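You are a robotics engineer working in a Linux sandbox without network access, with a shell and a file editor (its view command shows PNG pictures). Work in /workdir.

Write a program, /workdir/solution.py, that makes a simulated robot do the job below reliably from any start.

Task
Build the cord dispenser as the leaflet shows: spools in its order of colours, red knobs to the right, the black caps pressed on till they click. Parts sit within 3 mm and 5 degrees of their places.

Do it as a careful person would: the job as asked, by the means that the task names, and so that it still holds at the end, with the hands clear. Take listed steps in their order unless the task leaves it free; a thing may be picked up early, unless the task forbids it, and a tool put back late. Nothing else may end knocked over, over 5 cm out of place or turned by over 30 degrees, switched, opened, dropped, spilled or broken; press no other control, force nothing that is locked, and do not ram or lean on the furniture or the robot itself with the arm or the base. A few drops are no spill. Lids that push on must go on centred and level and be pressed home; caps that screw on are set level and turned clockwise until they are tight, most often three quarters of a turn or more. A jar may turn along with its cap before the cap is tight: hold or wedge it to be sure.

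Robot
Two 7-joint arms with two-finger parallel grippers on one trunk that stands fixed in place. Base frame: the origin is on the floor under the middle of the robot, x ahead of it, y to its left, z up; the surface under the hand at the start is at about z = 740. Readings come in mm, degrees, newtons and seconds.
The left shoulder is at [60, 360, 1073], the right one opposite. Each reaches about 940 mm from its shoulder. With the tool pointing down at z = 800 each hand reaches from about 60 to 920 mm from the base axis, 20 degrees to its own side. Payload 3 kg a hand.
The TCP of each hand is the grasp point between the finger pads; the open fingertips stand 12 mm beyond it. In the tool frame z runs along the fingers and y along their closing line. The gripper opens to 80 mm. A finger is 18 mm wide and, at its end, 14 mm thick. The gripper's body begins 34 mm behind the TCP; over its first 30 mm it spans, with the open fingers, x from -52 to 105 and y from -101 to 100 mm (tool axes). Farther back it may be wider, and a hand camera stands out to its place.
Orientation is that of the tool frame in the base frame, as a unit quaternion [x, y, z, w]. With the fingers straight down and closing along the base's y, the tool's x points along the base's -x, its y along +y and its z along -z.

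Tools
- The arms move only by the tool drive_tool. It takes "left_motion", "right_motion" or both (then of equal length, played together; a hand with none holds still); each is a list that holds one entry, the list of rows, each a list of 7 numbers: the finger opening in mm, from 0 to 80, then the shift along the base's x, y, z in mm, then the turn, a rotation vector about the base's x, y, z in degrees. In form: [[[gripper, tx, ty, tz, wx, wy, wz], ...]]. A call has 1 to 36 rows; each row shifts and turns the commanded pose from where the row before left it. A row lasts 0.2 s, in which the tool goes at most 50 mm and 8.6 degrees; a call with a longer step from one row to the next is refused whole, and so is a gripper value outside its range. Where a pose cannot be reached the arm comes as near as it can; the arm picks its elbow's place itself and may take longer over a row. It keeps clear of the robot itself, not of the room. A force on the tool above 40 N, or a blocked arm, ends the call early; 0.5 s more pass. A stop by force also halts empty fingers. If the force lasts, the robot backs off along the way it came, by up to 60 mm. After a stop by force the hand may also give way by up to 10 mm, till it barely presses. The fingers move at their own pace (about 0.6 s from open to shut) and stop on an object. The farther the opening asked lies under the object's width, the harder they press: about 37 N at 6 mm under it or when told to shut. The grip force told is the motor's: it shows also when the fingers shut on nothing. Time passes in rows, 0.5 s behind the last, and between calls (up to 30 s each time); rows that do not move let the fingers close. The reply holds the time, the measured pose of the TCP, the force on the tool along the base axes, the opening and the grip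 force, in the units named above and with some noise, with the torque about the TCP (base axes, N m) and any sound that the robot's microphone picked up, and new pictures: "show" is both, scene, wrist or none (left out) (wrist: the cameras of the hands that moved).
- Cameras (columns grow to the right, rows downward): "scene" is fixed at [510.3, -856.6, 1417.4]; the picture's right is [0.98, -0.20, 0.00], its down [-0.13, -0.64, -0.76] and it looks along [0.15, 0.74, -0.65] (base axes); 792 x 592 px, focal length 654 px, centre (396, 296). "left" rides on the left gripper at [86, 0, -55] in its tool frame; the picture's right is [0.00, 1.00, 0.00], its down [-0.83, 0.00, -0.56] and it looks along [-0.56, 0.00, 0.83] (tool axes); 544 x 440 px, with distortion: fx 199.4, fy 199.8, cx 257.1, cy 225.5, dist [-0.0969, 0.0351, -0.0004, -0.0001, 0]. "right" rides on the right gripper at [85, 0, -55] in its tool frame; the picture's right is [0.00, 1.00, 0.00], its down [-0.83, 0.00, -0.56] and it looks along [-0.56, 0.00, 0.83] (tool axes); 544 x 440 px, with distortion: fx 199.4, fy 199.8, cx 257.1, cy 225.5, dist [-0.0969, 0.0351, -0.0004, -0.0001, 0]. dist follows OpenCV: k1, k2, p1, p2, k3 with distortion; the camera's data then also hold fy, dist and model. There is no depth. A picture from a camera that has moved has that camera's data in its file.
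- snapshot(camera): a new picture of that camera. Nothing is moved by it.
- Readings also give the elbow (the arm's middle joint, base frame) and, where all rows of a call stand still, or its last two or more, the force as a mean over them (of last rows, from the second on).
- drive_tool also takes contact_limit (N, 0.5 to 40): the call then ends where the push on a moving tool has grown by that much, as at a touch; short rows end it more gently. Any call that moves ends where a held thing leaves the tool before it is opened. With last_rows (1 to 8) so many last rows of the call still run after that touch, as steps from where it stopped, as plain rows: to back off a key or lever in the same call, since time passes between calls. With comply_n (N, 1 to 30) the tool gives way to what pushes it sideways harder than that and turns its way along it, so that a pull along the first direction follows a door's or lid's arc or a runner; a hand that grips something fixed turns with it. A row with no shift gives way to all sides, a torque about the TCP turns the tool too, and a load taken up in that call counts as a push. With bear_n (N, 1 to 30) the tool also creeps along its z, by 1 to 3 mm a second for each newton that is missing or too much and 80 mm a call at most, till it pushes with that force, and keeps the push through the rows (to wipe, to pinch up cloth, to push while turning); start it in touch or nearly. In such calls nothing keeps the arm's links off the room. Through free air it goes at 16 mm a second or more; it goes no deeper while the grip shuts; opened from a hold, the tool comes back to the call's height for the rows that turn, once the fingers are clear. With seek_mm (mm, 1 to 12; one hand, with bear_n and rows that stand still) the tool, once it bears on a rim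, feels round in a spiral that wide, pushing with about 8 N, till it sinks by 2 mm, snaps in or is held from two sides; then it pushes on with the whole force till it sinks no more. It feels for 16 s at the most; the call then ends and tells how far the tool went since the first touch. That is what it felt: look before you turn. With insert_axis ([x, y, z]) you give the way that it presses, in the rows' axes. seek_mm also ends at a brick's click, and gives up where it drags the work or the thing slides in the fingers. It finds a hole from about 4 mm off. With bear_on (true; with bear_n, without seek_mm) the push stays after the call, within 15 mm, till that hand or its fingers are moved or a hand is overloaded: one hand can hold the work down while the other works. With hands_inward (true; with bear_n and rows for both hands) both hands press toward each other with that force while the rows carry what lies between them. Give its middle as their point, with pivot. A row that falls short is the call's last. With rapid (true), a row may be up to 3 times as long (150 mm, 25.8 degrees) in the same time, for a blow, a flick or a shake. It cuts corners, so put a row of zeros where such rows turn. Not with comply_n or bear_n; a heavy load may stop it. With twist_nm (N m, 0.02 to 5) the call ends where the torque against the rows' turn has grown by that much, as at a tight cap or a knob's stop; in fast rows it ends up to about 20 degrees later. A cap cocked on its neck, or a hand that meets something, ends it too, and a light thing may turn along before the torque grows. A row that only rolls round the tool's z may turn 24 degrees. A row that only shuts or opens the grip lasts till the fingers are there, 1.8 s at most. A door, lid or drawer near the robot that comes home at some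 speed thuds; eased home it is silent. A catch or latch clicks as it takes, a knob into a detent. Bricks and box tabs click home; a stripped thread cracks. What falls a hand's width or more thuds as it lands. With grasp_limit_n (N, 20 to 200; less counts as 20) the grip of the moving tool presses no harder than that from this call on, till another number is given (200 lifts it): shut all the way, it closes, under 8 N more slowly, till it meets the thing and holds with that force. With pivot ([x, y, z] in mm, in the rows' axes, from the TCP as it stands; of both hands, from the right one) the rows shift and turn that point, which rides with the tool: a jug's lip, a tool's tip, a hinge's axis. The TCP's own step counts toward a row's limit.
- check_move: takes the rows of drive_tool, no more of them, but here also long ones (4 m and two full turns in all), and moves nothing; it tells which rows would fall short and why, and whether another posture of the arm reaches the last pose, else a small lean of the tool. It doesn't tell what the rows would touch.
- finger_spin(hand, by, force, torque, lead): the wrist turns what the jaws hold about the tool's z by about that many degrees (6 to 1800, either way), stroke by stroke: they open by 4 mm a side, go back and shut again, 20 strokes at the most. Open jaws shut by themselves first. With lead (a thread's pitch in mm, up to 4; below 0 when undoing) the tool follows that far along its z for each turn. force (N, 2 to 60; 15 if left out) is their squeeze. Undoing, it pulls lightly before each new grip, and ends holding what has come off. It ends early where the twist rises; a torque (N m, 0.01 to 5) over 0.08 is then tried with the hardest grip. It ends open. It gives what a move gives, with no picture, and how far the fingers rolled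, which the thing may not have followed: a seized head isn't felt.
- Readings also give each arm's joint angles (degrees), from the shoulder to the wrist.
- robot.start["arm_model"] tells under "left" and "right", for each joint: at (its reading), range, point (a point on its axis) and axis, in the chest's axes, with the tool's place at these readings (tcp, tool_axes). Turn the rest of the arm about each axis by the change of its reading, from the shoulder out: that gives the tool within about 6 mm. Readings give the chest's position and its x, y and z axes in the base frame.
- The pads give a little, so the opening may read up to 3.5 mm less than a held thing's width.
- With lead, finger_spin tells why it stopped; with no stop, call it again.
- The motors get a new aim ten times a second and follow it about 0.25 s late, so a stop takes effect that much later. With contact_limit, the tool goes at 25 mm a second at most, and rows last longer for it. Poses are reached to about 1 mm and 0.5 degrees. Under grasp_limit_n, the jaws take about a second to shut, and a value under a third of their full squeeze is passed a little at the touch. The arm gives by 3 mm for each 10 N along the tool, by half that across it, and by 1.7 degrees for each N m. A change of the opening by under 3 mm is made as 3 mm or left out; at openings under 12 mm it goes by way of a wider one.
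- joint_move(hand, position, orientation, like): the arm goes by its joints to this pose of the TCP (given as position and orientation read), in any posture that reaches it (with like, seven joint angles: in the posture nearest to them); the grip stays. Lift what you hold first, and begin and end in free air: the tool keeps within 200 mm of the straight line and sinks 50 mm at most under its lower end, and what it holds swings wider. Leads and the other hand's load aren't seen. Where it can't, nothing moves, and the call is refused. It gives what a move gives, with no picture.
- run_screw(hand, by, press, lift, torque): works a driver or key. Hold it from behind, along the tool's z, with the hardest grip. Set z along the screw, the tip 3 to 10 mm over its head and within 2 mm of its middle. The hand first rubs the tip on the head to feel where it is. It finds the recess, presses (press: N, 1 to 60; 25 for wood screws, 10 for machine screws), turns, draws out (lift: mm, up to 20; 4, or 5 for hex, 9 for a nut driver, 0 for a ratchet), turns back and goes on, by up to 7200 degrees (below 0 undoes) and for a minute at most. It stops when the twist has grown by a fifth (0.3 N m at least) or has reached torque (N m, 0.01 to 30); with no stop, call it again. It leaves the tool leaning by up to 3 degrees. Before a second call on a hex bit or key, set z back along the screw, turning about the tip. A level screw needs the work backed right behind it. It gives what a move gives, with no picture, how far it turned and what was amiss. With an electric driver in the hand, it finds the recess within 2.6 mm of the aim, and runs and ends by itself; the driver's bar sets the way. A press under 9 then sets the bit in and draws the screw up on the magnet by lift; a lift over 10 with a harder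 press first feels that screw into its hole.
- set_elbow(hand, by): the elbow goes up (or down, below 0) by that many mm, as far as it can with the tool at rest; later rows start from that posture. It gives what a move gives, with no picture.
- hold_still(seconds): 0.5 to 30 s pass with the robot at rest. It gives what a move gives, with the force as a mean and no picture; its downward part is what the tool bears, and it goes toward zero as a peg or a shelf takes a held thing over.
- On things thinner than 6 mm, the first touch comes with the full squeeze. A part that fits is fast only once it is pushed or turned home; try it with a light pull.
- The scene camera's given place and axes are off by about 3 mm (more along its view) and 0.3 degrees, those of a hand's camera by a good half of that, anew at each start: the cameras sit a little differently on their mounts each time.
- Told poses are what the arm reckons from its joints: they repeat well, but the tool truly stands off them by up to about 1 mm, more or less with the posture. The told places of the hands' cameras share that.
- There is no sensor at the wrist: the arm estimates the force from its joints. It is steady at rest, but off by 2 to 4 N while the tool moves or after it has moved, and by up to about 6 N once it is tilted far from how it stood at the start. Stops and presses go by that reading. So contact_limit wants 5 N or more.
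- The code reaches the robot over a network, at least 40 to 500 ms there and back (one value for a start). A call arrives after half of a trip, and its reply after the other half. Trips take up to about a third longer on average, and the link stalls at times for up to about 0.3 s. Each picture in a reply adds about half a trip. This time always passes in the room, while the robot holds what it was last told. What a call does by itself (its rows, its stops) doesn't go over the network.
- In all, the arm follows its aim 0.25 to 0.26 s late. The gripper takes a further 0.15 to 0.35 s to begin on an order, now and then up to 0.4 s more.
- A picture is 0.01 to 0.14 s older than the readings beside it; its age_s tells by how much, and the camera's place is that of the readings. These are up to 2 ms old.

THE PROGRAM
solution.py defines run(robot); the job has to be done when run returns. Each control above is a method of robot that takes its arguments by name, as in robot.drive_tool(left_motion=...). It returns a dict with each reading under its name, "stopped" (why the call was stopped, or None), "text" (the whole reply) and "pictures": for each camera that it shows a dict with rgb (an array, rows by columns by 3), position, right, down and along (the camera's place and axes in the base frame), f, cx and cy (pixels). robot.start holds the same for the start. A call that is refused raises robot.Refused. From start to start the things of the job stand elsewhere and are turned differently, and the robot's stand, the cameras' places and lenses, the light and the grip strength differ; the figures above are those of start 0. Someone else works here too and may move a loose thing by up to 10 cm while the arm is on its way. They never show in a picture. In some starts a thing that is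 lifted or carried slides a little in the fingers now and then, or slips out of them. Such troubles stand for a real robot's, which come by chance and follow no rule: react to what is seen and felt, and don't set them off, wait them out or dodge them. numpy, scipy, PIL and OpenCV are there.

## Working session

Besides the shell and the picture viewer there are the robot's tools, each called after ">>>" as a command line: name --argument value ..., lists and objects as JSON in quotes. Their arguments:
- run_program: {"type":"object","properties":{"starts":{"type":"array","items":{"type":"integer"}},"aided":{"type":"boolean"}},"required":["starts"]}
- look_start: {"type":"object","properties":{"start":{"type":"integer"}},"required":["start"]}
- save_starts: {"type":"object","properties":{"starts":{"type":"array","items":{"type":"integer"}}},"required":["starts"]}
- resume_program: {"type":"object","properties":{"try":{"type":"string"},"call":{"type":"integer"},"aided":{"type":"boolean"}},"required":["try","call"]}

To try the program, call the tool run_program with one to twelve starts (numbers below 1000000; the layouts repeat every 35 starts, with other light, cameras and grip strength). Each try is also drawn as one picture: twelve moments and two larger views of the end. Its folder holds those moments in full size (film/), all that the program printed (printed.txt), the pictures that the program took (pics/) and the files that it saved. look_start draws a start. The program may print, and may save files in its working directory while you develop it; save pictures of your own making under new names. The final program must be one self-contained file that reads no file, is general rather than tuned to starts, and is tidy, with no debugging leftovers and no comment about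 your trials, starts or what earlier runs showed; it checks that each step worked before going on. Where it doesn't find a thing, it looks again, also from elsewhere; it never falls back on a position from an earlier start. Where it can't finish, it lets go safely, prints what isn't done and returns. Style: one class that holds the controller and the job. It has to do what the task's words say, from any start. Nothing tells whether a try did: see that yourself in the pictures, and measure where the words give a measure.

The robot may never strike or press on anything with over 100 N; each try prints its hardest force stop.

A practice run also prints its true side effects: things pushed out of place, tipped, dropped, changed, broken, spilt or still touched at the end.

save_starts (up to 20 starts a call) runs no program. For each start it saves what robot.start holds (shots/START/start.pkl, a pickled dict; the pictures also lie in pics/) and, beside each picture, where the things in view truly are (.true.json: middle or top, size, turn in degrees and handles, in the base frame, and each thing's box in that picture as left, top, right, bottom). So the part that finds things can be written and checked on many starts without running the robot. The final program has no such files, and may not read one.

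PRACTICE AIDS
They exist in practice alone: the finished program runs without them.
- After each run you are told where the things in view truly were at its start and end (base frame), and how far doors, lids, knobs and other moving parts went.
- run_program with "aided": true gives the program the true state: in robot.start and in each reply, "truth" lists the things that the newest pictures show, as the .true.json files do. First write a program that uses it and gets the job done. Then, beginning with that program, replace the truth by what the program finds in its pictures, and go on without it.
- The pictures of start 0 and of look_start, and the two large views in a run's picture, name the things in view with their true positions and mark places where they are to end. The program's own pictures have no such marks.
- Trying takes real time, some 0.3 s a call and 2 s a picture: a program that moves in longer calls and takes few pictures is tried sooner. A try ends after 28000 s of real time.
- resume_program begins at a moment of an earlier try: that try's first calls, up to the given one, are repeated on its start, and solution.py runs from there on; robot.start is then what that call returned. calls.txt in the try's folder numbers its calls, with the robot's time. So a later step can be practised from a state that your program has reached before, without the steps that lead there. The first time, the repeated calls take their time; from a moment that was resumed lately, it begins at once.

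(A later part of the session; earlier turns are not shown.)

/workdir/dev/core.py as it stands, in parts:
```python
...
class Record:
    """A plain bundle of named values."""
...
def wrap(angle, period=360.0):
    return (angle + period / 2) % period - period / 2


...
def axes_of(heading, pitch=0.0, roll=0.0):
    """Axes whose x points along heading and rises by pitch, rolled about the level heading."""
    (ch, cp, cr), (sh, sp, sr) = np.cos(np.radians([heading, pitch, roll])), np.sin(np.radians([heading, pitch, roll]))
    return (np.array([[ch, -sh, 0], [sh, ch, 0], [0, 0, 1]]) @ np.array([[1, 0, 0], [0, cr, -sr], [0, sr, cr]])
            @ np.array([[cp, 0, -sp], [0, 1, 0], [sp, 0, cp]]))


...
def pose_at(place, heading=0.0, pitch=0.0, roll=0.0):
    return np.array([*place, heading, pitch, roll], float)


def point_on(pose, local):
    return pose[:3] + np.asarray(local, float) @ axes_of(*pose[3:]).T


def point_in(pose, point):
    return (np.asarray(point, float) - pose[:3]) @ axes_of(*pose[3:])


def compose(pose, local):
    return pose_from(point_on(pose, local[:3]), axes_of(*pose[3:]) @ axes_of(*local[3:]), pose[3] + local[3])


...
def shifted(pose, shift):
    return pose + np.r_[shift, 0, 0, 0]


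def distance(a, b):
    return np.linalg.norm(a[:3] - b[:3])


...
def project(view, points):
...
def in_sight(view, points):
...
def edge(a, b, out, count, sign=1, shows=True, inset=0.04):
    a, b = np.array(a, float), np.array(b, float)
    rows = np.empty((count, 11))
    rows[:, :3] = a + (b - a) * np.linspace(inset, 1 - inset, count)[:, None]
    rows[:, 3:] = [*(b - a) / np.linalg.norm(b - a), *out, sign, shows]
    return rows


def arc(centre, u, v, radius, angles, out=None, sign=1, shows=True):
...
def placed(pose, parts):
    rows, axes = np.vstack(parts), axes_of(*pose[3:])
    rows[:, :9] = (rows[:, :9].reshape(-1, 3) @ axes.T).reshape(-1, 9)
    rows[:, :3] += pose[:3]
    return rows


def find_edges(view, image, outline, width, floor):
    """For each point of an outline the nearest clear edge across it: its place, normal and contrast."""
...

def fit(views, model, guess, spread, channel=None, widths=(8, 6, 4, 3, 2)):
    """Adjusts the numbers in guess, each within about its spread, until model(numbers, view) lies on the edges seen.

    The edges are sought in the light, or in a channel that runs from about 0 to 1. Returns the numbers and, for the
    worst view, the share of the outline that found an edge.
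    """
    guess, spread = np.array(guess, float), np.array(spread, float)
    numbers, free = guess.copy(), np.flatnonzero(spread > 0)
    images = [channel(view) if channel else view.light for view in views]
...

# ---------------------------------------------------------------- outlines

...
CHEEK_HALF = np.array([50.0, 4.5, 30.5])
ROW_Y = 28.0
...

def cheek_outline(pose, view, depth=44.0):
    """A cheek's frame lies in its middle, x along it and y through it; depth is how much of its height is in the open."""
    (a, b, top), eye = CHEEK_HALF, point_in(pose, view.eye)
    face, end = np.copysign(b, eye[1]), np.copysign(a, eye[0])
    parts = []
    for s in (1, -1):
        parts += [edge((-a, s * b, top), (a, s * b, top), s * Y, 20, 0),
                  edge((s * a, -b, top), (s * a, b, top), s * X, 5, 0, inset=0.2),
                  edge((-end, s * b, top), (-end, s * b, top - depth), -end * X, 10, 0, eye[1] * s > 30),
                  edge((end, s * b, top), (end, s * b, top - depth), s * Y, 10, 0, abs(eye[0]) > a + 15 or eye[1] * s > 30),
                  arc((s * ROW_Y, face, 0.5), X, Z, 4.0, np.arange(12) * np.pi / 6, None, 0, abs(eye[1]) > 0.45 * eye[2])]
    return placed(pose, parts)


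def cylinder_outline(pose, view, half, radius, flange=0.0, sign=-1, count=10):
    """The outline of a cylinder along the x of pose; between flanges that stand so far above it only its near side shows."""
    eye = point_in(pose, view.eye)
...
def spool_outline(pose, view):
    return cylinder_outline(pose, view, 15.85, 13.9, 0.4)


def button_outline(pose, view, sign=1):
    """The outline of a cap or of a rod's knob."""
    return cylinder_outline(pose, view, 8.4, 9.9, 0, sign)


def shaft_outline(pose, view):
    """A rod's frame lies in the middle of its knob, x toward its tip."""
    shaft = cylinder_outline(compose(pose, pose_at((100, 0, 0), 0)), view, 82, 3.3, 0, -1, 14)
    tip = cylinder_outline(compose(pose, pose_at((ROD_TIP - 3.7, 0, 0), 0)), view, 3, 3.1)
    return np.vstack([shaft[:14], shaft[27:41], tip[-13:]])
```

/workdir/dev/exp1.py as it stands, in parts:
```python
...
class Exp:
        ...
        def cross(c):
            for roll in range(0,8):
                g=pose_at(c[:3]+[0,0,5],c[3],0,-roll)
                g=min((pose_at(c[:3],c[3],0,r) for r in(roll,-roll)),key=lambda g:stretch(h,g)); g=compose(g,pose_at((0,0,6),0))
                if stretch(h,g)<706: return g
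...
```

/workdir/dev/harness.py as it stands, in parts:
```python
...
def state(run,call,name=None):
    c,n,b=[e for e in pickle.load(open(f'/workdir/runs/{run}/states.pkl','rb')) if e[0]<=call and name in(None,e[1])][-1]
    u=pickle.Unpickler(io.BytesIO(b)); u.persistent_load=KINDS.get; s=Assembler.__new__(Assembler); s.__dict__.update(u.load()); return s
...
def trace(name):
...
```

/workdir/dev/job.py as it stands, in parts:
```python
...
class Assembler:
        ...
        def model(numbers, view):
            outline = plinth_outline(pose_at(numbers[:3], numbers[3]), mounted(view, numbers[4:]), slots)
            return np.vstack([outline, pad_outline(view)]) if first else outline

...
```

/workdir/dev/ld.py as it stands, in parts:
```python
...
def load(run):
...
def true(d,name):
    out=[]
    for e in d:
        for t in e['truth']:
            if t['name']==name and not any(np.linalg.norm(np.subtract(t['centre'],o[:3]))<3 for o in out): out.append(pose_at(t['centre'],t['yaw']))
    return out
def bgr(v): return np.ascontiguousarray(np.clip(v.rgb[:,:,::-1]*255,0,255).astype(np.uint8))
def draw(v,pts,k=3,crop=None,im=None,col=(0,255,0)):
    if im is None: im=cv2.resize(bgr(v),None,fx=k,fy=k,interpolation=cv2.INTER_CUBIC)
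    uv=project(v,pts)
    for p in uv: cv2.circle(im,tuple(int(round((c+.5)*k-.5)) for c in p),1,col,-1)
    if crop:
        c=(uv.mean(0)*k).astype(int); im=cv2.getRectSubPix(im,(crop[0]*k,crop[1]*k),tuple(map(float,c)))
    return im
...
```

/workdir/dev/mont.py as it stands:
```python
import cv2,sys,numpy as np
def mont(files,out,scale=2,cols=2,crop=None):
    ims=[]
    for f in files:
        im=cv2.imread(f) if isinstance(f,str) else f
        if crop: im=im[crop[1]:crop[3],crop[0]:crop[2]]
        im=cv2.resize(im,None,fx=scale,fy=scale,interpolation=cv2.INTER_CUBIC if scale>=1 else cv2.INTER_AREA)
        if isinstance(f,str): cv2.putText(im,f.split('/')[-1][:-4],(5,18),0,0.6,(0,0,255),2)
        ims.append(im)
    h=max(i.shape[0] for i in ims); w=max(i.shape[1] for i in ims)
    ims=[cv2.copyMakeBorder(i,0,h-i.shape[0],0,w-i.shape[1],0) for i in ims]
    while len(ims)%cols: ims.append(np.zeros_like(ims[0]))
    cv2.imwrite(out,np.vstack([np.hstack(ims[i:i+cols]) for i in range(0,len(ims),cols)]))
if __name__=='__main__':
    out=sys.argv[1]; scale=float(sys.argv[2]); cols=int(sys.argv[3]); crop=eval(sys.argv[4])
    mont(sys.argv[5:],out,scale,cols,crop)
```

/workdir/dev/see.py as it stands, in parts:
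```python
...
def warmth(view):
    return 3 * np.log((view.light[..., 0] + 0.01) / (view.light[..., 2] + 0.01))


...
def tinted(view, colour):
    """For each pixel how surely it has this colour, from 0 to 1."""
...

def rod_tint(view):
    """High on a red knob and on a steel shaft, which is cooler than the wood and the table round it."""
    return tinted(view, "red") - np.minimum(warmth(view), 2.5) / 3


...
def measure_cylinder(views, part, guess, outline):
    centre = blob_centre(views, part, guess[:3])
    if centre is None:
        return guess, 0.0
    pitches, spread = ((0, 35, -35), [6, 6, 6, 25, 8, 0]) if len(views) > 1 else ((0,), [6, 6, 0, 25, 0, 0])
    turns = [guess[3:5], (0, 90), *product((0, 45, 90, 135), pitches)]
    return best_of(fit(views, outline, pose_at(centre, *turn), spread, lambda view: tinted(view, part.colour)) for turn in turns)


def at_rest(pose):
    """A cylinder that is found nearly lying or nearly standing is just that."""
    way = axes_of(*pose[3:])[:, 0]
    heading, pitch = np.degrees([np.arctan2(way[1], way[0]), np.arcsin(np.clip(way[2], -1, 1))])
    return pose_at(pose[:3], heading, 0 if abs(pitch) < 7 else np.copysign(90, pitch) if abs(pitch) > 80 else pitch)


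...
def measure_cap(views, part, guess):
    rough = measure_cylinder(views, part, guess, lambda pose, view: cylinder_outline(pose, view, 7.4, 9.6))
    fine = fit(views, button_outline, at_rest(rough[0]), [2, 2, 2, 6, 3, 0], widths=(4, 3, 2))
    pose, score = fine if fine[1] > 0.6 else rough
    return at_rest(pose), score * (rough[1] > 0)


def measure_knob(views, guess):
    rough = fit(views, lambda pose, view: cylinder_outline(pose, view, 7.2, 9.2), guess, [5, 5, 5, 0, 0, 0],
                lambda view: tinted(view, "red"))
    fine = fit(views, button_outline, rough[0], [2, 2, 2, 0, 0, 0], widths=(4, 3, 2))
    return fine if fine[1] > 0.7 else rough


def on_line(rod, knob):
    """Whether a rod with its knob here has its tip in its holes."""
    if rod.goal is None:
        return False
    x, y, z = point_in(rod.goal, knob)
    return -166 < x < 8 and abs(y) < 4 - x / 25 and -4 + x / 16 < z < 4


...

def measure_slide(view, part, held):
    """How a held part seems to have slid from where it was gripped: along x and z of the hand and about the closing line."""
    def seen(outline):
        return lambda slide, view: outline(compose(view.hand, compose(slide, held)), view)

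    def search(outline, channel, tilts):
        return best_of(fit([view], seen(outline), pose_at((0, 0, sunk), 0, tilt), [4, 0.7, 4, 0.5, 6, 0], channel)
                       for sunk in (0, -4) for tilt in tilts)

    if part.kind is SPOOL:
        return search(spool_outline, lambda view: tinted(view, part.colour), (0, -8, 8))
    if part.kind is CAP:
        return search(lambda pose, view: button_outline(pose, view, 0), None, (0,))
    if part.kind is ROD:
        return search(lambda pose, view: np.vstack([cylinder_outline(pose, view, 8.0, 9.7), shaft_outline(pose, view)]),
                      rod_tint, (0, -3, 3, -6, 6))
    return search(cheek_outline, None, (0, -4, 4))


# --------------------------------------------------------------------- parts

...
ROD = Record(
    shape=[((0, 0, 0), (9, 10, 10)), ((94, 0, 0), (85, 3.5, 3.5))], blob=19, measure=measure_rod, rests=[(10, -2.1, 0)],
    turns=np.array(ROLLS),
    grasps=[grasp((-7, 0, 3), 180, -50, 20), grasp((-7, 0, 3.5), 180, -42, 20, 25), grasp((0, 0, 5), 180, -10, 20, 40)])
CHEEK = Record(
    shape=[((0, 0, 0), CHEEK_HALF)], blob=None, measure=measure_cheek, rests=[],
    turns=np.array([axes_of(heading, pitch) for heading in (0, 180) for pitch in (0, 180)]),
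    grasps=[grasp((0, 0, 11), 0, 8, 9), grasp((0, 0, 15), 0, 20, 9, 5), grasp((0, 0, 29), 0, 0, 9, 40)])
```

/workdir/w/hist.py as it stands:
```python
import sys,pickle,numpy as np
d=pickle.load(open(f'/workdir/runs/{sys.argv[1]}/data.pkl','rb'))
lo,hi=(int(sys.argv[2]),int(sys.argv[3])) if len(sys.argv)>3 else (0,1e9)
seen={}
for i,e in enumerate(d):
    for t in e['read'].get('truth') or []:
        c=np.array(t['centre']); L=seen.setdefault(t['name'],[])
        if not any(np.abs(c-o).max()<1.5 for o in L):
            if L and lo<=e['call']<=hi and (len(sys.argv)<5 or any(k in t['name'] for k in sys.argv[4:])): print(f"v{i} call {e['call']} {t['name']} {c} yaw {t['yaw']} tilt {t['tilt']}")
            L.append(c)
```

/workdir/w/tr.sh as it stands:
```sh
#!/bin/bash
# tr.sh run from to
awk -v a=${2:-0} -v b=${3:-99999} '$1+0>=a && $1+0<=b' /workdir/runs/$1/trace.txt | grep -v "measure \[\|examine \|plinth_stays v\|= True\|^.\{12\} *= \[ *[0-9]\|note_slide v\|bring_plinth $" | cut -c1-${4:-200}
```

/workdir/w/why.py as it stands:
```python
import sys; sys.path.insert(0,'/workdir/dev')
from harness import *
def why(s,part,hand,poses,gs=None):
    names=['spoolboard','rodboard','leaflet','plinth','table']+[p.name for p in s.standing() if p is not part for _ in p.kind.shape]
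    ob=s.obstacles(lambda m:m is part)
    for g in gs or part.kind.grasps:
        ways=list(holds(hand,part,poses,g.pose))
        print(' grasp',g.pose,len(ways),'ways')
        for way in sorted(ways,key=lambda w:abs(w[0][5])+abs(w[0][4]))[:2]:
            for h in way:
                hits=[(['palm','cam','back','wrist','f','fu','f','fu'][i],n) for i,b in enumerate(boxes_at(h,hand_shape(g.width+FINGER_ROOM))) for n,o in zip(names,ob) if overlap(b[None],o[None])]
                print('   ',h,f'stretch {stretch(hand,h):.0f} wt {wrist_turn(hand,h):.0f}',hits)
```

```bash
cd /workdir; w/tr.sh 023_start6 60 240 170 | grep -v "see_plinth\|measure_slide\|held-gr" | cut -c1-170 | head -70; python3 w/hist.py 023_start6 0 500 board pack plinth
```

```text
  63  122.4    = [v16 v17] plinth [677.9 -34.  768.1 -90.4] true-est [ 0.1 -0.   0.4] 
  63  122.4   cheek_stands right cheek [v16 v17]
  63  122.4 set_cheek left cheek
  63  122.4  fetch left cheek [right left] [[-73.5   0.   13.7  90.    0.    0. ]]
  63  122.4   locate left cheek
  67  131.3    =  [ 786.6 -399.4  781.2    0.6    0.     0. ] true-est [-0.6  0.4 -0.2] yaw -90.0 tilt 0
  67  131.3   close_on left cheek plan(right [ 0.  0. 11.  0.  8.  0.] at [ 786.6 -399.4  792.2    0.6    8.     0. ] cost 13)
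  76  146.9    =  w 9.1
  78  149.9   = right
  82  157.8   = False
  90  178.6   = [v24 v25] plinth [652.4 116.8 768.3 -91.7] true-est [-0.4  0.2 -0.3] 
  90  178.6  SETBACK the left cheek cannot be taken there
  90  178.6 recover 
  90  178.6  set_down [ 786.6 -399.4  781.2    0.6    0.     0. ]
  93  186.6   ease_in right [ 786.7 -399.4  792.3    0.6    7.9    0. ]
 103  208.6    SETBACK the cheek does not go into the slot
 105  210.6    right [ 788.1 -400.   804.6    0.7    8.3   -0. ] F [-2.3, 1.1, 0.8] w 9.1 stopped in row 2 (right hand): the force on the tool changed by as muc 
 105  210.6  lose 
 107  214.7 set_cheek left cheek
 107  214.7  fetch left cheek [right left] [[-73.5   0.   13.7  90.    0.    0. ]]
 107  214.7   locate left cheek
 111  221.8    =  [ 787.2 -399.7  772.     0.3    0.4   -0. ] true-est [-0.2  0.7  9. ] yaw -89.0 tilt 0
 111  221.8   close_on left cheek plan(right [ 0.  0. 15.  0. 20.  0.] at [ 787.1 -399.7  787.     0.3   20.4   -0. ] cost 30)
 119  236.4    =  w 9.1
 121  239.4   = right
 125  248.3  ease_in right [654.2 190.3 796.9  -1.7  20.2   0. ]
 129  255.5  let_go [654.6 190.3 782.   -1.7   0.    0. ] [-73.5   0.   13.7  90.    0.    0. ]
 135  267.2   = [v31 v32] plinth [652.5 116.2 768.3 -91.4] true-est [-0.5 -0.2  0.4] 
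 135  267.2  cheek_stands left cheek [v31 v32]
 135  267.2 set_spool green spool
 143  284.5   = [v33 v34 v35] plinth [651.8 116.2 768.4 -91.5] true-est [ 0.2 -0.2  0.5] 
 143  284.5  fetch green spool [left right] [[-45.7  28.   14.5   0.    0.    0. ]]
 143  284.5   locate green spool
 153  298.1    survey 0
 159  309.6     = [v39 v40 v41]
 164  323.1    =  [700.7 244.7 764.8  81.3   0.    0. ] true-est [0.2 0.7 1.2] yaw 171.0 tilt 90
 164  323.1   close_on green spool plan(left [0. 0. 6. 0. 0. 0.] at [700.7 244.7 770.8 -98.7   0.    0. ] cost 3)
 170  332.8    =  w 28.1
 172  335.7   = left
 179  346.4  let_go [681.  161.1 782.9 -91.5   0.    0. ] [-45.7  28.   14.5   0.    0.    0. ]
 187  361.1   = [v46 v47] plinth [651.7 116.2 768.4 -91.5] true-est [ 0.3 -0.2  0.5] green [-45.6  28.   14.5   0. ]
 187  361.1 set_spool purple spool
 193  375.1    = [v48 v49] plinth [652.4 116.1 768.1 -91.4] true-est [-0.4 -0.1  0.4] green [-45.   28.   14.5   0. ]
 195  377.9   close_on right cheek plan(right [ 0.  0. 11.  0.  8.  0.] at [650.5  42.7 792.8  -1.4   8.    0. ] cost 14)
 205  393.4    =  w 9.1
 208  402.4   set_cheek right cheek
 212  410.4     = [v51 v52] plinth [626.    0.1 768.2 -89.8] true-est [ 0.  -0.1 -0.2] green [-43.1  28.   14.5   0. ]
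 216  418.7     = [v53 v54] plinth [626.2   0.  768.  -89.8] true-est [-0.2 -0.  -0.2] green [-43.1  28.   14.5   0. ]
 216  418.7    cheek_stands right cheek [v53 v54]
 222  432.8   = [v55 v56] plinth [625.4   0.1 768.3 -89.9] true-est [ 0.6 -0.1 -0.1] green [-43.7  28.   14.5   0. ]
 222  432.8  fetch purple spool [left right] [[45.7 28.  14.5  0.   0.   0. ]]
 222  432.8   locate purple spool
 226  441.0    =  [773.4 306.3 764.9  80.4   0.    0. ] true-est [-0.3  0.3  1.1] yaw 170.0 tilt 90
 226  441.0   close_on purple spool plan(left [0. 0. 6. 0. 0. 0.] at [773.4 306.3 770.9 -99.6   0.    0. ] cost 2)
 232  449.9      left [773.5 306.7 770.9 -99.7   0.    0. ] F [-0.5, -0.9, 0.5] w 27.7 stopped in row 1 (left hand): the force on the tool passed its limit a 
 232  449.9    SETBACK the left hand was stopped: stopped in row 1 (left hand): the force on the tool passed its limit at 40 N (the readings are from after the stop); the
 232  449.9 recover 
 235  456.1 set_spool purple spool
 235  456.1  fetch purple spool [left right] [[45.7 28.  14.5  0.   0.   0. ]]
 235  456.1   locate purple spool
 239  465.5    =  [773.1 306.3 764.8  80.5   0.    0. ] true-est [-0.3  0.1  0.2] yaw 170.0 tilt 90
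 239  465.5   close_on purple spool plan(left [0. 0. 6. 0. 0. 0.] at [773.1 306.3 770.8 -99.5   0.    0. ] cost 2)
v1 call 4 spool pack [710. 425. 759.] yaw -84.0 tilt 0
v4 call 12 spool pack [622. 519. 759.] yaw -86.0 tilt 0
v14 call 57 dispenser plinth [678. -34. 757.] yaw -90.0 tilt 0
v21 call 82 dispenser plinth [653. 117. 757.] yaw -91.0 tilt 0
v21 call 82 spool pack [622. 428. 759.] yaw -96.0 tilt 0
v21 call 82 spool board [743. 286. 749.] yaw -100.0 tilt 0
v21 call 82 spool pack [623. 522. 759.] yaw -87.0 tilt 0
v22 call 84 spool pack [710. 427. 759.] yaw -85.0 tilt 0
v51 call 210 dispenser plinth [626.   0. 757.] yaw -90.0 tilt 0
```

```bash
cd /workdir
cat > w/a.py <<'E'
import sys; sys.path.insert(0,'/workdir/dev')
from ld import *
ims=[]
for run,ids in (('022_start0',(69,70)),('023_start3',(153,154,110,112)),('023_start6',(20,26))):
    d=load(run)
    for i in ids:
        im=bgr(d[i]['v'])[60:420,170:350].copy(); cv2.putText(im,f'{i} {d[i]["tag"]}',(2,12),0,.4,(0,0,255)); ims.append(im)
mont(ims,'w/o.png',1.45,4)
E
python3 w/a.py
```

```text
(no output)
```

View /workdir/w/o.png

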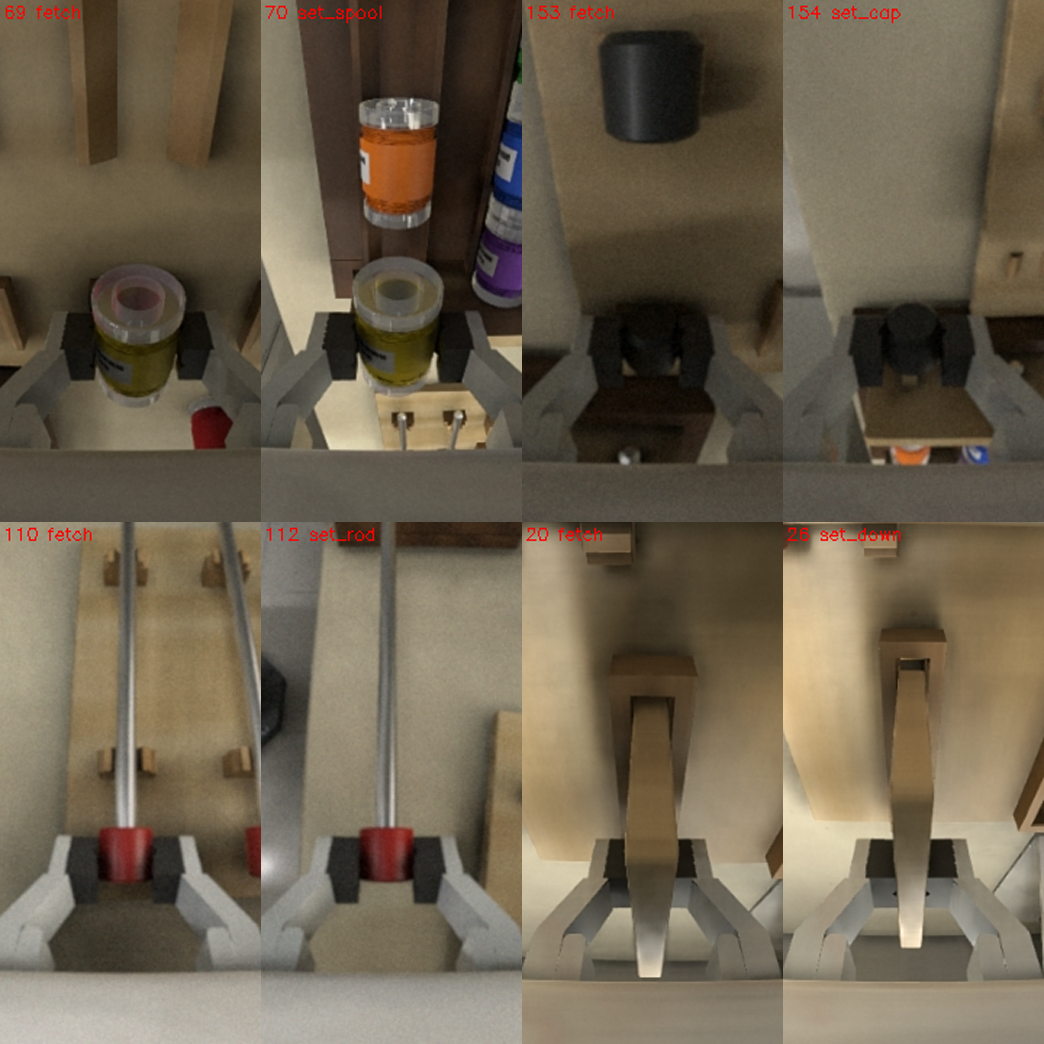

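```bash
cd /workdir; cat > w/pairs.py <<'E'
import sys; sys.path.insert(0,'/workdir/dev')
from ld import *
NAMES=dict(cherry='red',canary='yellow',iris='purple',fern='green',cobalt='blue',tangerine='orange')
import re
def pairs(run,word):
    """(views, est pose, truth entry, part name) of each examine"""
    d=None; name=None
    for l in open(f'/workdir/runs/{run}/trace.txt'):
        m=re.search(r'examine (\w+) (\w+)',l)
        if m: name=m[1],m[2]
        m=re.search(r'measure \[v(\d+) v(\d+)\] -> \[\[(.*?)\] (.*?)\]',l)
        if m and name[1]==word:
            d=d or load(run); i,j=int(m[1]),int(m[2]); est=np.array(m[3].split(),float)
            key={'rod':'spool rod','cap':'rod cap','cheek':'dispenser cheek'}.get(word) or {v:k for k,v in NAMES.items()}[name[0]]+' cord spool'
            c=point_on(est,(85,0,0)) if word=='rod' else est[:3]
            T=[t for t in d[j]['truth']+d[i]['truth'] if t['name']==key]
            if T: yield [d[i]['v'],d[j]['v']],est,min(T,key=lambda t:distance(np.array(t['centre']),c)),name[0],float(m[4]),(i,j)
E
cat > w/a.py <<'E'
from pairs import *
ims=[]
for s in (1,3,5,6,7,8):
    last=None
    for views,est,t,name,sc,ij in pairs(f'023_start{s}','rod'):
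        h=t['yaw']+90 if abs(wrap(t['yaw']+90-est[3]))<90 else t['yaw']-90
        K=compose(pose_at(t['centre'],h),pose_at((-85,0,0)))
        if last is not None and distance(last,K)<2: continue
        last=K
        rough = fit(views, lambda pose, view: cylinder_outline(pose, view, 7.2, 9.2), K, [5, 5, 5, 0, 0, 0], lambda view: tinted(view, "red"))
        fine = fit(views, button_outline, rough[0], [2, 2, 2, 0, 0, 0], widths=(4, 3, 2))
        print(s,ij,K[:4],'est',point_in(K,est[:3]),sc,'rough',point_in(K,rough[0][:3]),round(rough[1],2),'fine',point_in(K,fine[0][:3]),round(fine[1],2))
        if s==3 and len(ims)<12:
            for v in views:
                o=button_outline(shifted(K,-.3*Z),v); ims.append(draw(v,o[:,:3],4,(60,60)))
mont(ims,'o.png',1,4)
E
cd w; python3 a.py
```

```text
1 (72, 73) [ 630.52 -442.99  767.     89.  ] est [-0.23  0.91  2.5 ] 0.72 rough [-0.1   0.85  2.41] 0.72 fine [ 0.31 -0.56  0.51] 0.5
3 (108, 109) [ 627.24 -582.71  767.     80.  ] est [-0.32  0.7   2.2 ] 0.78 rough [-0.25  0.66  2.16] 0.8 fine [-0.08 -0.05  0.54] 0.63
3 (115, 116) [ 570.17 -258.17  781.     82.  ] est [-0.38 -8.26  5.3 ] 0.5 rough [-0.85  3.09  2.08] 0.04 fine [-0.64  5.27  4.28] 0.41
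3 (126, 127) [ 580.03 -239.95  782.     88.  ] est [-0.43 -0.58  3.5 ] 0.5 rough [-0.38 -0.52  3.48] 0.48 fine [ 0.51 -0.08  8.31] 0.26
3 (134, 135) [ 681.24 -592.71  767.     80.  ] est [-0.69  0.53  1.4 ] 0.72 rough [-0.6   0.39  1.19] 0.72 fine [ 0.24 -0.31  0.28] 0.63
3 (146, 147) [ 635.03 -240.95  782.     88.  ] est [-0.24 -0.38  3.5 ] 0.54 rough [-0.25 -0.3   3.52] 0.54 fine [ 0.93 -2.02  5.34] 0.13
5 (76, 77) [ 639.55 -436.88  767.     87.  ] est [-0.79  1.41  2.3 ] 0.61 rough [-0.64  1.4   2.3 ] 0.59 fine [ 0.59  0.19 -0.29] 0.59
6 (102, 103) [ 637. -446.  767. -270.] est [-0.5 -0.9  0.4] 0.72 rough [-0.96  0.21  2.19] 0.72 fine [-0.53 -0.86  0.37] 0.72
7 (101, 102) [ 690.55 -439.88  767.     87.  ] est [-0.38 -0.77  0.4 ] 0.93 rough [-0.94 -0.22  1.47] 0.52 fine [-0.35 -0.82  0.37] 0.96
8 (82, 83) [ 695.12 -462.82  767.   -257.  ] est [0.3  0.77 0.9 ] 0.85 rough [0.03 1.64 2.85] 0.87 fine [0.36 0.7  0.7 ] 0.85
```

View /workdir/w/o.png

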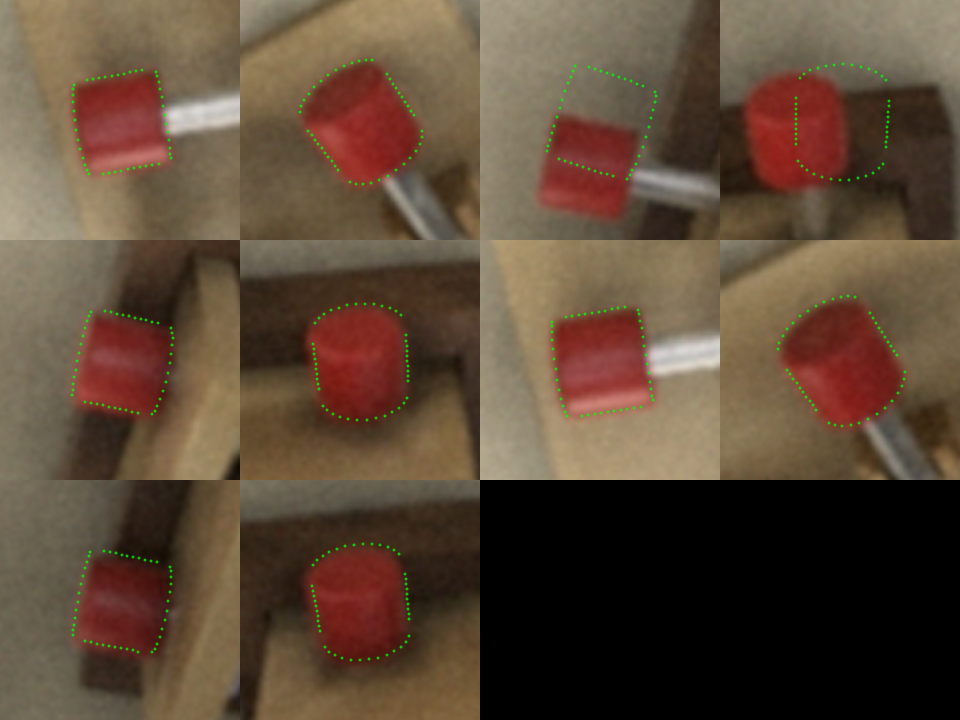

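```bash
cd /workdir; python3 - <<'E'
s=open('dev/core.py').read()
a=s.index("def fit("); b=s.index("# ---------------------------------------------------------------- outlines")
s=s[:a]+'''def fit(views, model, guess, spread, channel=None, widths=(8, 6, 4, 3, 2), swell=0.01):
    """Adjusts the numbers in guess, each within about its spread, until model(numbers, view) lies on the edges seen.

    The edges are sought in the light, or in a channel that runs from about 0 to 1. They may all lie some swell pixels
    outside or inside the outline. Returns the numbers and, for the worst view, the share of the outline that found an edge.
    """
    guess, spread = np.r_[guess, 0.0], np.r_[spread, swell]
    numbers, free = guess.copy(), np.flatnonzero(spread > 0)
    images = [channel(view) if channel else view.light for view in views]
    floor, weak = (0.7, 0.05) if channel else (0.015, 0.04)

    def misses(values):
        return [((project(view, model(values[:-1], view)[keep, :3]) - uv) * normal).sum(1) + values[-1]
                for view, (keep, uv, normal, _) in zip(views, found)]

    for width in widths:
        found = []
        for view, image in zip(views, images):
            outline = model(numbers[:-1], view)
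            keep = (outline[:, 10] > 1) | (outline[:, 10] > 0) & in_sight(view, outline[:, :3])
            if keep.sum() < 6:
                return guess[:-1], 0.0
            found.append((keep, *find_edges(view, image, outline[keep], width, floor)))
        trust = np.concatenate([np.clip(f[3] / weak - 0.5, 0, 2) / 2 for f in found])
        miss = np.concatenate(misses(numbers))
        slopes = np.stack([(np.concatenate(misses(numbers + 0.02 * step)) - miss) / 0.02
                           for step in np.eye(len(numbers))[free]], 1)
        for _ in range(4):
            weight = trust / (1 + (miss / max(0.3, width / 5)) ** 2) / 0.3 ** 2
            step = np.linalg.solve(slopes.T @ (slopes * weight[:, None]) + np.diag(spread[free] ** -2.0),
                                   slopes.T @ (weight * miss) + (numbers - guess)[free] / spread[free] ** 2)
            numbers[free] -= step
            miss = miss - slopes @ step
    return numbers[:-1], min(np.mean((np.abs(m) < 1.0) & (f[3] > weak)) for m, f in zip(misses(numbers), found))


'''+s[b:]
open('dev/core.py','w').write(s)
E
cat > w/a.py <<'E'
from pairs import *
def redness(view):
    r,g,b=cv2.split(cv2.GaussianBlur(view.rgb,(0,0),0.6)); return 3*(r-2*g+b)
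def redn(view):
    r,g,b=cv2.split(cv2.GaussianBlur(view.rgb,(0,0),0.6)); return 1.2*(r-2*g+b)/(r+0.25)
D=[]
for run in [f'023_start{s}' for s in (1,3,5,6,7,8)]:
    for views,est,t,name,sc,ij in pairs(run,'rod'):
        h=t['yaw']+90 if abs(wrap(t['yaw']+90-est[3]))<90 else t['yaw']-90
        K=compose(pose_at(t['centre'],h),pose_at((-85,0,0)))
        if distance(K,est)<6 and (not D or distance(D[-1][1],K)>2): D.append((views,K))
for run in S18:
    d=load(run); vs=[e['v'] for e in d if e['tag'] and 'rod' in e['tag']][:2]
    for P in true(d,'spool rod'):
        K=compose(pose_at(P[:3],P[3]+270),pose_at((-85,0,0)))
        if len(vs)==2 and all(in_sight(v,K[:3]) and distance(v.eye,K)<230 for v in vs): D.append((vs,K))
print(len(D))
for nm,ch,hr,sw in (('tint',lambda v:tinted(v,'red'),(7.2,9.2),.01),('tint',lambda v:tinted(v,'red'),(8.4,9.9),1),('lin',redness,(8.4,9.9),.01),('lin',redness,(8.4,9.9),.5),('lin',redness,(8.2,9.7),.5),('norm',redn,(8.4,9.9),.5)):
    R=[]
    for views,K in D:
        p,sc=fit(views, lambda pose, view: cylinder_outline(pose, view, *hr), K+[1,-1,2,0,0,0], [5, 5, 5, 0, 0, 0], ch,swell=sw)
        R.append([*point_in(K,p[:3]),sc])
    R=np.array(R); print(nm,hr,sw,R.mean(0),R.std(0),R.min(0),R.max(0))
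E
cd w; python3 a.py
```

```text
33
tint (7.2, 9.2) 0.01 [-0.81 -0.02  0.56  0.77] [0.61 0.74 1.31 0.11] [-2.39 -1.4  -1.51  0.48] [0.05 1.63 3.52 0.87]
tint (8.4, 9.9) 1 [-0.11 -0.08  0.27  0.8 ] [0.59 0.64 0.63 0.1 ] [-1.47 -1.23 -1.09  0.52] [0.83 1.05 1.58 1.  ]
lin (8.4, 9.9) 0.01 [-0.05 -0.3  -0.44  0.85] [0.6  0.59 0.83 0.1 ] [-1.57 -1.42 -2.58  0.7 ] [1.06 0.7  0.78 1.  ]
lin (8.4, 9.9) 0.5 [ 0.06 -0.14  0.15  0.89] [0.58 0.61 0.65 0.07] [-1.36 -1.27 -1.48  0.76] [1.07 0.96 1.25 1.  ]
lin (8.2, 9.7) 0.5 [ 0.   -0.13  0.15  0.89] [0.57 0.62 0.66 0.07] [-1.45 -1.3  -1.56  0.76] [1.   0.96 1.17 1.  ]
norm (8.4, 9.9) 0.5 [ 0.02 -0.14  0.17  0.88] [0.56 0.63 0.62 0.06] [-1.43 -1.22 -1.45  0.72] [0.99 0.97 1.25 1.  ]
```

```bash
cd /workdir; cat > w/a.py <<'E'
from pairs import *
D=[]
for run in [f'023_start{s}' for s in (1,2,3,4,5,6,7,8)]+['021_start0']:
    n=0
    for views,est,t,name,sc,ij in pairs(run,'spool'):
        K=pose_at(t['centre'],t['yaw']+90)
        if t['centre'][2]==765: K[2]=765.3
        if distance(K,est)<4 and t['tilt']==90 and n<7 and not any(distance(o[1],K)<2 and o[3]==run for o in D): D.append((views,K,name,run,est)); n+=1
print(len(D))
def rep(nm,R): R=np.array(R); print(nm,R.mean(0),R.std(0),R.min(0),R.max(0))
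def local(p,K,views):
    e=views[1].eye-K[:3]; h=K[3] if axes_of(K[3])[:,0]@e>0 else K[3]+180
    return [*point_in(pose_at(K[:3],h),p[:3]),wrap(p[3]-K[3],180),p[4]]
rep('was',[local(est,K,v) for v,K,c,_,est in D])
for hr,sw in (((15.85,13.9,.4),1),((15.85,13.9,.0),1),((15.85,13.9,.8),1),((15.85,13.9,1.4),1),((15.4,13.9,.8),1),((16.3,13.9,.8),1)):
    R=[]
    for views,K,c,_,_ in D:
        p,sc=fit(views, lambda pose, view: cylinder_outline(pose, view, *hr), K+[1,-1,2,0,0,0], [6,6,6,25,1,0], lambda v:tinted(v,c),swell=sw)
        R.append([*local(p,K,views),sc])
    rep(f'{hr} {sw}',R)
E
cd w; python3 a.py
```

```text
58
was [ 0.58 -0.19 -0.18 -0.37  0.  ] [0.69 0.58 0.57 9.58 0.  ] [ -2.1  -1.7  -1.9 -72.4   0. ] [2.  2.  1.3 2.6 0. ]
(15.85, 13.9, 0.4) 1 [ 0.44 -0.15 -0.1   0.75  0.55  0.76] [0.54 0.62 0.78 0.77 0.86 0.08] [-0.21 -1.35 -4.51 -1.56 -1.46  0.52] [1.78 2.04 1.29 2.97 2.27 0.96]
(15.85, 13.9, 0.0) 1 [-0.58 -0.54 -0.11 -1.29 -0.93  0.5 ] [0.73 0.91 1.59 2.3  1.48 0.11] [ -2.24  -2.14  -9.03 -10.29  -4.18   0.31] [1.01 4.04 5.18 1.33 2.65 0.98]
(15.85, 13.9, 0.8) 1 [ 0.38 -0.19 -0.31  0.68  0.35  0.73] [0.56 0.62 0.73 0.74 0.79 0.08] [-0.31 -1.38 -4.09 -1.27 -1.21  0.52] [1.77 2.02 1.22 2.4  2.38 0.96]
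(15.85, 13.9, 1.4) 1 [ 0.29 -0.24 -0.6   0.59  0.08  0.7 ] [0.59 0.63 0.73 0.75 0.84 0.08] [-0.46 -1.42 -3.69 -1.02 -1.79  0.52] [1.74 2.02 1.08 2.54 1.88 0.93]
(15.4, 13.9, 0.8) 1 [ 0.4  -0.12 -0.1   0.31  0.05  0.74] [0.56 0.61 0.99 0.64 1.06 0.07] [-0.34 -2.58 -1.57 -0.8  -2.26  0.59] [1.69 1.99 6.04 1.72 2.26 0.93]
(16.3, 13.9, 0.8) 1 [ 0.44 -0.25 -0.44  1.04  0.67  0.68] [0.59 1.08 1.94 0.88 1.06 0.07] [ -0.91  -1.81 -14.51  -1.86  -2.58   0.54] [2.05 6.44 1.4  2.99 2.44 0.93]
```

```bash
cd /workdir; ls runs/023_start3 runs/023_start3/film | head -40; python3 -c "
import cv2; im=cv2.imread('runs/023_start3/film.png'); print(im.shape); h=im.shape[0]; cv2.imwrite('w/o.png',im[int(h*0.55):])"; w/tr.sh 023_start1 175 192 200| grep -v "see_plinth\|measure_slide"
```

```text
runs/023_start3:
calls.txt
data.pkl
film
film.png
pics
printed.txt
solution.py
states.pkl
trace.txt

runs/023_start3/film:
00_0s.png
01_50s.png
02_92s.png
03_151s.png
04_240s.png
05_376s.png
06_517s.png
07_710s.png
08_875s.png
09_1084s.png
10_1269s.png
11_1452s.png
(1000, 1280, 3)
 175  310.4   =  held-gripped [0. 0. 0. 0. 0. 0.] true-est [1.4 0.1 0.4] yaw 12.0 tilt 90
 178  314.6    left [704.8 -41.3 816.1 -91.3   0.4   0.2] F [1.5, -1.0, 1.3] w 27.8 stopped in row 5 (left hand): the force on the tool changed by as much 
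 180  317.3    left [704.6 -43.1 816.5 -90.8   0.4   0.1] F [0.6, -0.4, 0.8] w 27.8 stopped in row 5 (left hand): the force on the tool changed by as much 
 184  322.3    left [704.7 -40.5 816.9 -91.1   0.2  -0.2] F [1.5, -1.9, 2.3] w 27.8 stopped in row 4 (left hand): the force on the tool changed by as much 
 189  330.1   = [v43 v44] plinth [676.2 -40.8 768.1 -91. ] true-est [-0.2 -0.2  0. ] green [-44.7  28.   14.5   0. ] purple [43.9 28.  14.5  0. ]
 189  330.1  SETBACK the spool does not go down into its place
 189  330.1 recover 
 189  330.1  set_down [829.  211.3 765.3  90.5   0.    0. ]
 192  337.4    =  held-gripped [0. 0. 0. 0. 0. 0.] true-est [ 1.4 -0.  -0.3] yaw -2.0 tilt 90
```

View /workdir/w/o.png

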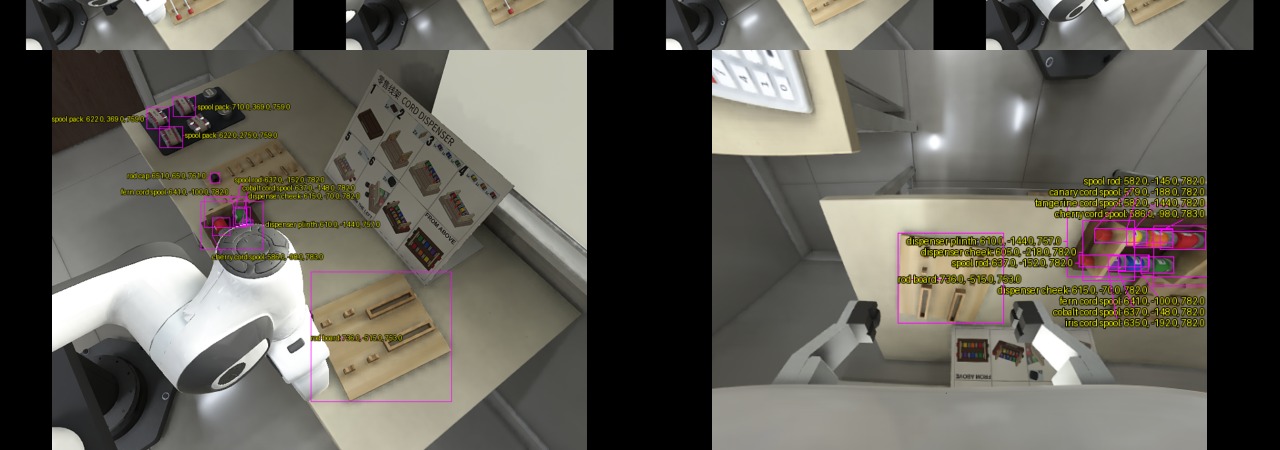

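```bash
cd /workdir; python3 - <<'E'
s=open('dev/core.py').read()
s=s.replace('''def cheek_outline(pose, view, depth=44.0):''','''def cheek_outline(pose, view, depth=44.0):''')
s=s.replace('''                  arc((s * ROW_Y, face, 0.5), X, Z, 4.0, np.arange(12) * np.pi / 6, None, 0, abs(eye[1]) > 0.45 * eye[2])]
    return placed(pose, parts)
''','''                  arc((s * ROW_Y, face, 0.5), X, Z, 4.0, np.arange(12) * np.pi / 6, None, 0, abs(eye[1]) > 0.45 * eye[2])]
    if depth >= 2 * top:
        parts += [edge((end, -b, -top), (end, b, -top), -Z, 8, 0, abs(eye[0]) > a + 15, 0.2),
                  edge((-a, face, -top), (a, face, -top), -Z, 20, 0, abs(eye[1]) > 30)]
    return placed(pose, parts)
''')
s=s.replace("cylinder_outline(pose, view, 15.85, 13.9, 0.4)","cylinder_outline(pose, view, 15.6, 13.9, 0.8)")
s=s.replace('''def button_outline(pose, view, sign=1):''','''def button_outline(pose, view, sign=-1):''')
open('dev/core.py','w').write(s)
s=open('dev/see.py').read()
a=s.index("def measure_slide("); b=s.index("# --------------------------------------------------------------------- parts")
s=s[:a]+'''def measure_slide(view, part, gripped):
    """How a held cheek or rod now sits in the fingers, in which it may have sunk and tipped since it was gripped."""
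    down = -axes_of(*view.hand[3:])[2] * [1, 0, 1]

    def held(numbers):
        sunk, tipped, ahead, aside, askew = numbers
        return compose(pose_at(sunk * down + ahead * np.cross(Y, down) + aside * Y, askew, tipped), gripped)

    def model(numbers, view):
        pose = compose(view.hand, held(numbers))
        if part.kind is CHEEK:
            return cheek_outline(pose, view, 2 * CHEEK_HALF[2])
        return np.vstack([button_outline(pose, view), shaft_outline(pose, view)])

    channel, sinks, tips = (None, (0, 5, 10, 15, 20), (0, -6, 6)) if part.kind is CHEEK else (rod_tint, (0, 4), (0, -2, 2, 4, 7, 11, 16))
    fits = [fit([view], model, [sunk, tipped, 0, 0, 0], [3, 2, 0.5, 0.7, 0.5], channel, (6, 4, 3, 2), 0.3)
            for sunk, tipped in product(sinks, tips)]
    numbers, score = max(fits, key=lambda found: found[1] - 0.004 * np.abs(found[0][:2]).sum())
    return held(numbers * [1, 1, 0, 0, 0]), score


'''+s[b:]
s=s.replace('''def rod_tint(view):''','''def redness(view):
    red, green, blue = cv2.split(cv2.GaussianBlur(view.rgb, (0, 0), 0.6))
    return 1.2 * (red - 2 * green + blue) / (red + 0.25)


def rod_tint(view):''')
s=s.replace('''return tinted(view, "red") - np.minimum(warmth(view), 2.5) / 3''','''return 2 * np.maximum(redness(view) - 0.15, 0) - np.minimum(warmth(view), 2.5) / 3''')
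a=s.index("def measure_knob("); b=s.index("def on_line(")
s=s[:a]+'''def measure_knob(views, guess, play=5.0):
    return fit(views, button_outline, guess, [5, play, play * (len(views) > 1), 0, 0, 0], redness, swell=0.5)


'''+s[b:]
s=s.replace("fine = fit(views, button_outline, at_rest(rough[0]), [2, 2, 2, 6, 3, 0], widths=(4, 3, 2))","fine = fit(views, lambda pose, view: button_outline(pose, view, 1), at_rest(rough[0]), [2, 2, 2, 6, 3, 0], None, (4, 3, 2), 0.5)")
s=s.replace("lambda view: tinted(view, part.colour)) for turn in turns)","lambda view: tinted(view, part.colour), swell=0.7)\n                   for turn in turns)")
open('dev/see.py','w').write(s)
E
cat > w/a.py <<'E'
from pairs import *
ims=[]
for run in ['020_start0','021_start0','022_start0']+[f'023_start{s}' for s in range(1,9)]:
    d=load(run); out=[]
    for i,e in enumerate(d):
        L=e['load']
        if L and e['tag'] in ('set_cheek','set_down','set_rod') and ('cheek' in L['name'] or 'rod' in L['name']):
            kind=CHEEK if 'cheek' in L['name'] else ROD; v=e['v']
            t0=time.time(); held,sc=measure_slide(v,Record(kind=kind),L['gripped'])
            p,g=compose(v.hand,held),compose(v.hand,L['gripped']); o=(85,0,0) if kind is ROD else (0,0,0)
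            T=min((t for t in e['truth'] if t['name'] in('spool rod','dispenser cheek')),key=lambda t:distance(np.array(t['centre']),point_on(p,o)))
            out.append(f"[{i} {L['name'][-3:]} dz {(point_on(p,o)-point_on(g,o))[2]:.1f} true {T['centre'][2]-point_on(g,o)[2]:.1f} tilt {p[4]-g[4]:.1f} sc {sc:.2f}]")
            if kind is ROD: 
                ims.append(draw(v,np.vstack([button_outline(p,v),shaft_outline(p,v)])[:,:3],2)[0:700,400:640])
    print(run,*out)
mont(ims,'o.png',1,4)
E
cd w; python3 a.py
```

```text
020_start0 [10 eek dz 1.0 true 0.3 tilt 1.7 sc 0.91]
021_start0 [10 eek dz 0.3 true 0.2 tilt 1.1 sc 0.92] [26 eek dz 0.3 true 1.0 tilt 0.7 sc 0.83]
022_start0 [10 eek dz -0.1 true -0.4 tilt 1.2 sc 0.85] [21 eek dz -1.7 true 0.2 tilt -3.6 sc 0.81]
023_start1 [10 eek dz 0.4 true 1.2 tilt 2.1 sc 0.91] [21 eek dz -0.5 true 0.5 tilt 0.3 sc 0.83]
023_start2 [10 eek dz 0.1 true 0.1 tilt -0.3 sc 0.95] [21 eek dz 1.2 true 1.1 tilt 1.2 sc 0.98]
023_start3 [10 eek dz 1.5 true -0.1 tilt 2.0 sc 0.94] [21 eek dz 1.1 true -0.1 tilt 2.3 sc 0.83] [112 rod dz -3.2 true -2.0 tilt 0.4 sc 0.86] [143 rod dz -2.2 true -1.0 tilt -0.3 sc 0.71]
023_start4 [10 eek dz 0.8 true 0.0 tilt 1.6 sc 0.95] [21 eek dz 0.1 true 0.1 tilt 2.9 sc 0.96]
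023_start5 [10 eek dz 1.2 true 0.4 tilt 2.2 sc 0.92] [21 eek dz 0.3 true 0.6 tilt 0.5 sc 0.94]
023_start6 [10 eek dz -0.4 true -0.3 tilt 1.4 sc 0.93] [21 eek dz -14.5 true -11.8 tilt 0.6 sc 0.81] [26 eek dz -11.4 true -11.9 tilt 3.3 sc 0.96] [30 eek dz 4.6 true 9.1 tilt 1.3 sc 0.43]
023_start7 [10 eek dz -0.4 true 0.5 tilt -0.9 sc 0.89] [21 eek dz 0.9 true 0.9 tilt 2.8 sc 1.00]
023_start8 [10 eek dz -2.6 true 0.8 tilt -0.9 sc 0.86] [21 eek dz 0.8 true 0.8 tilt 1.1 sc 0.87] [24 eek dz 1.0 true 0.5 tilt 1.3 sc 0.92] [30 eek dz 0.4 true -0.3 tilt 0.8 sc 0.96]
```

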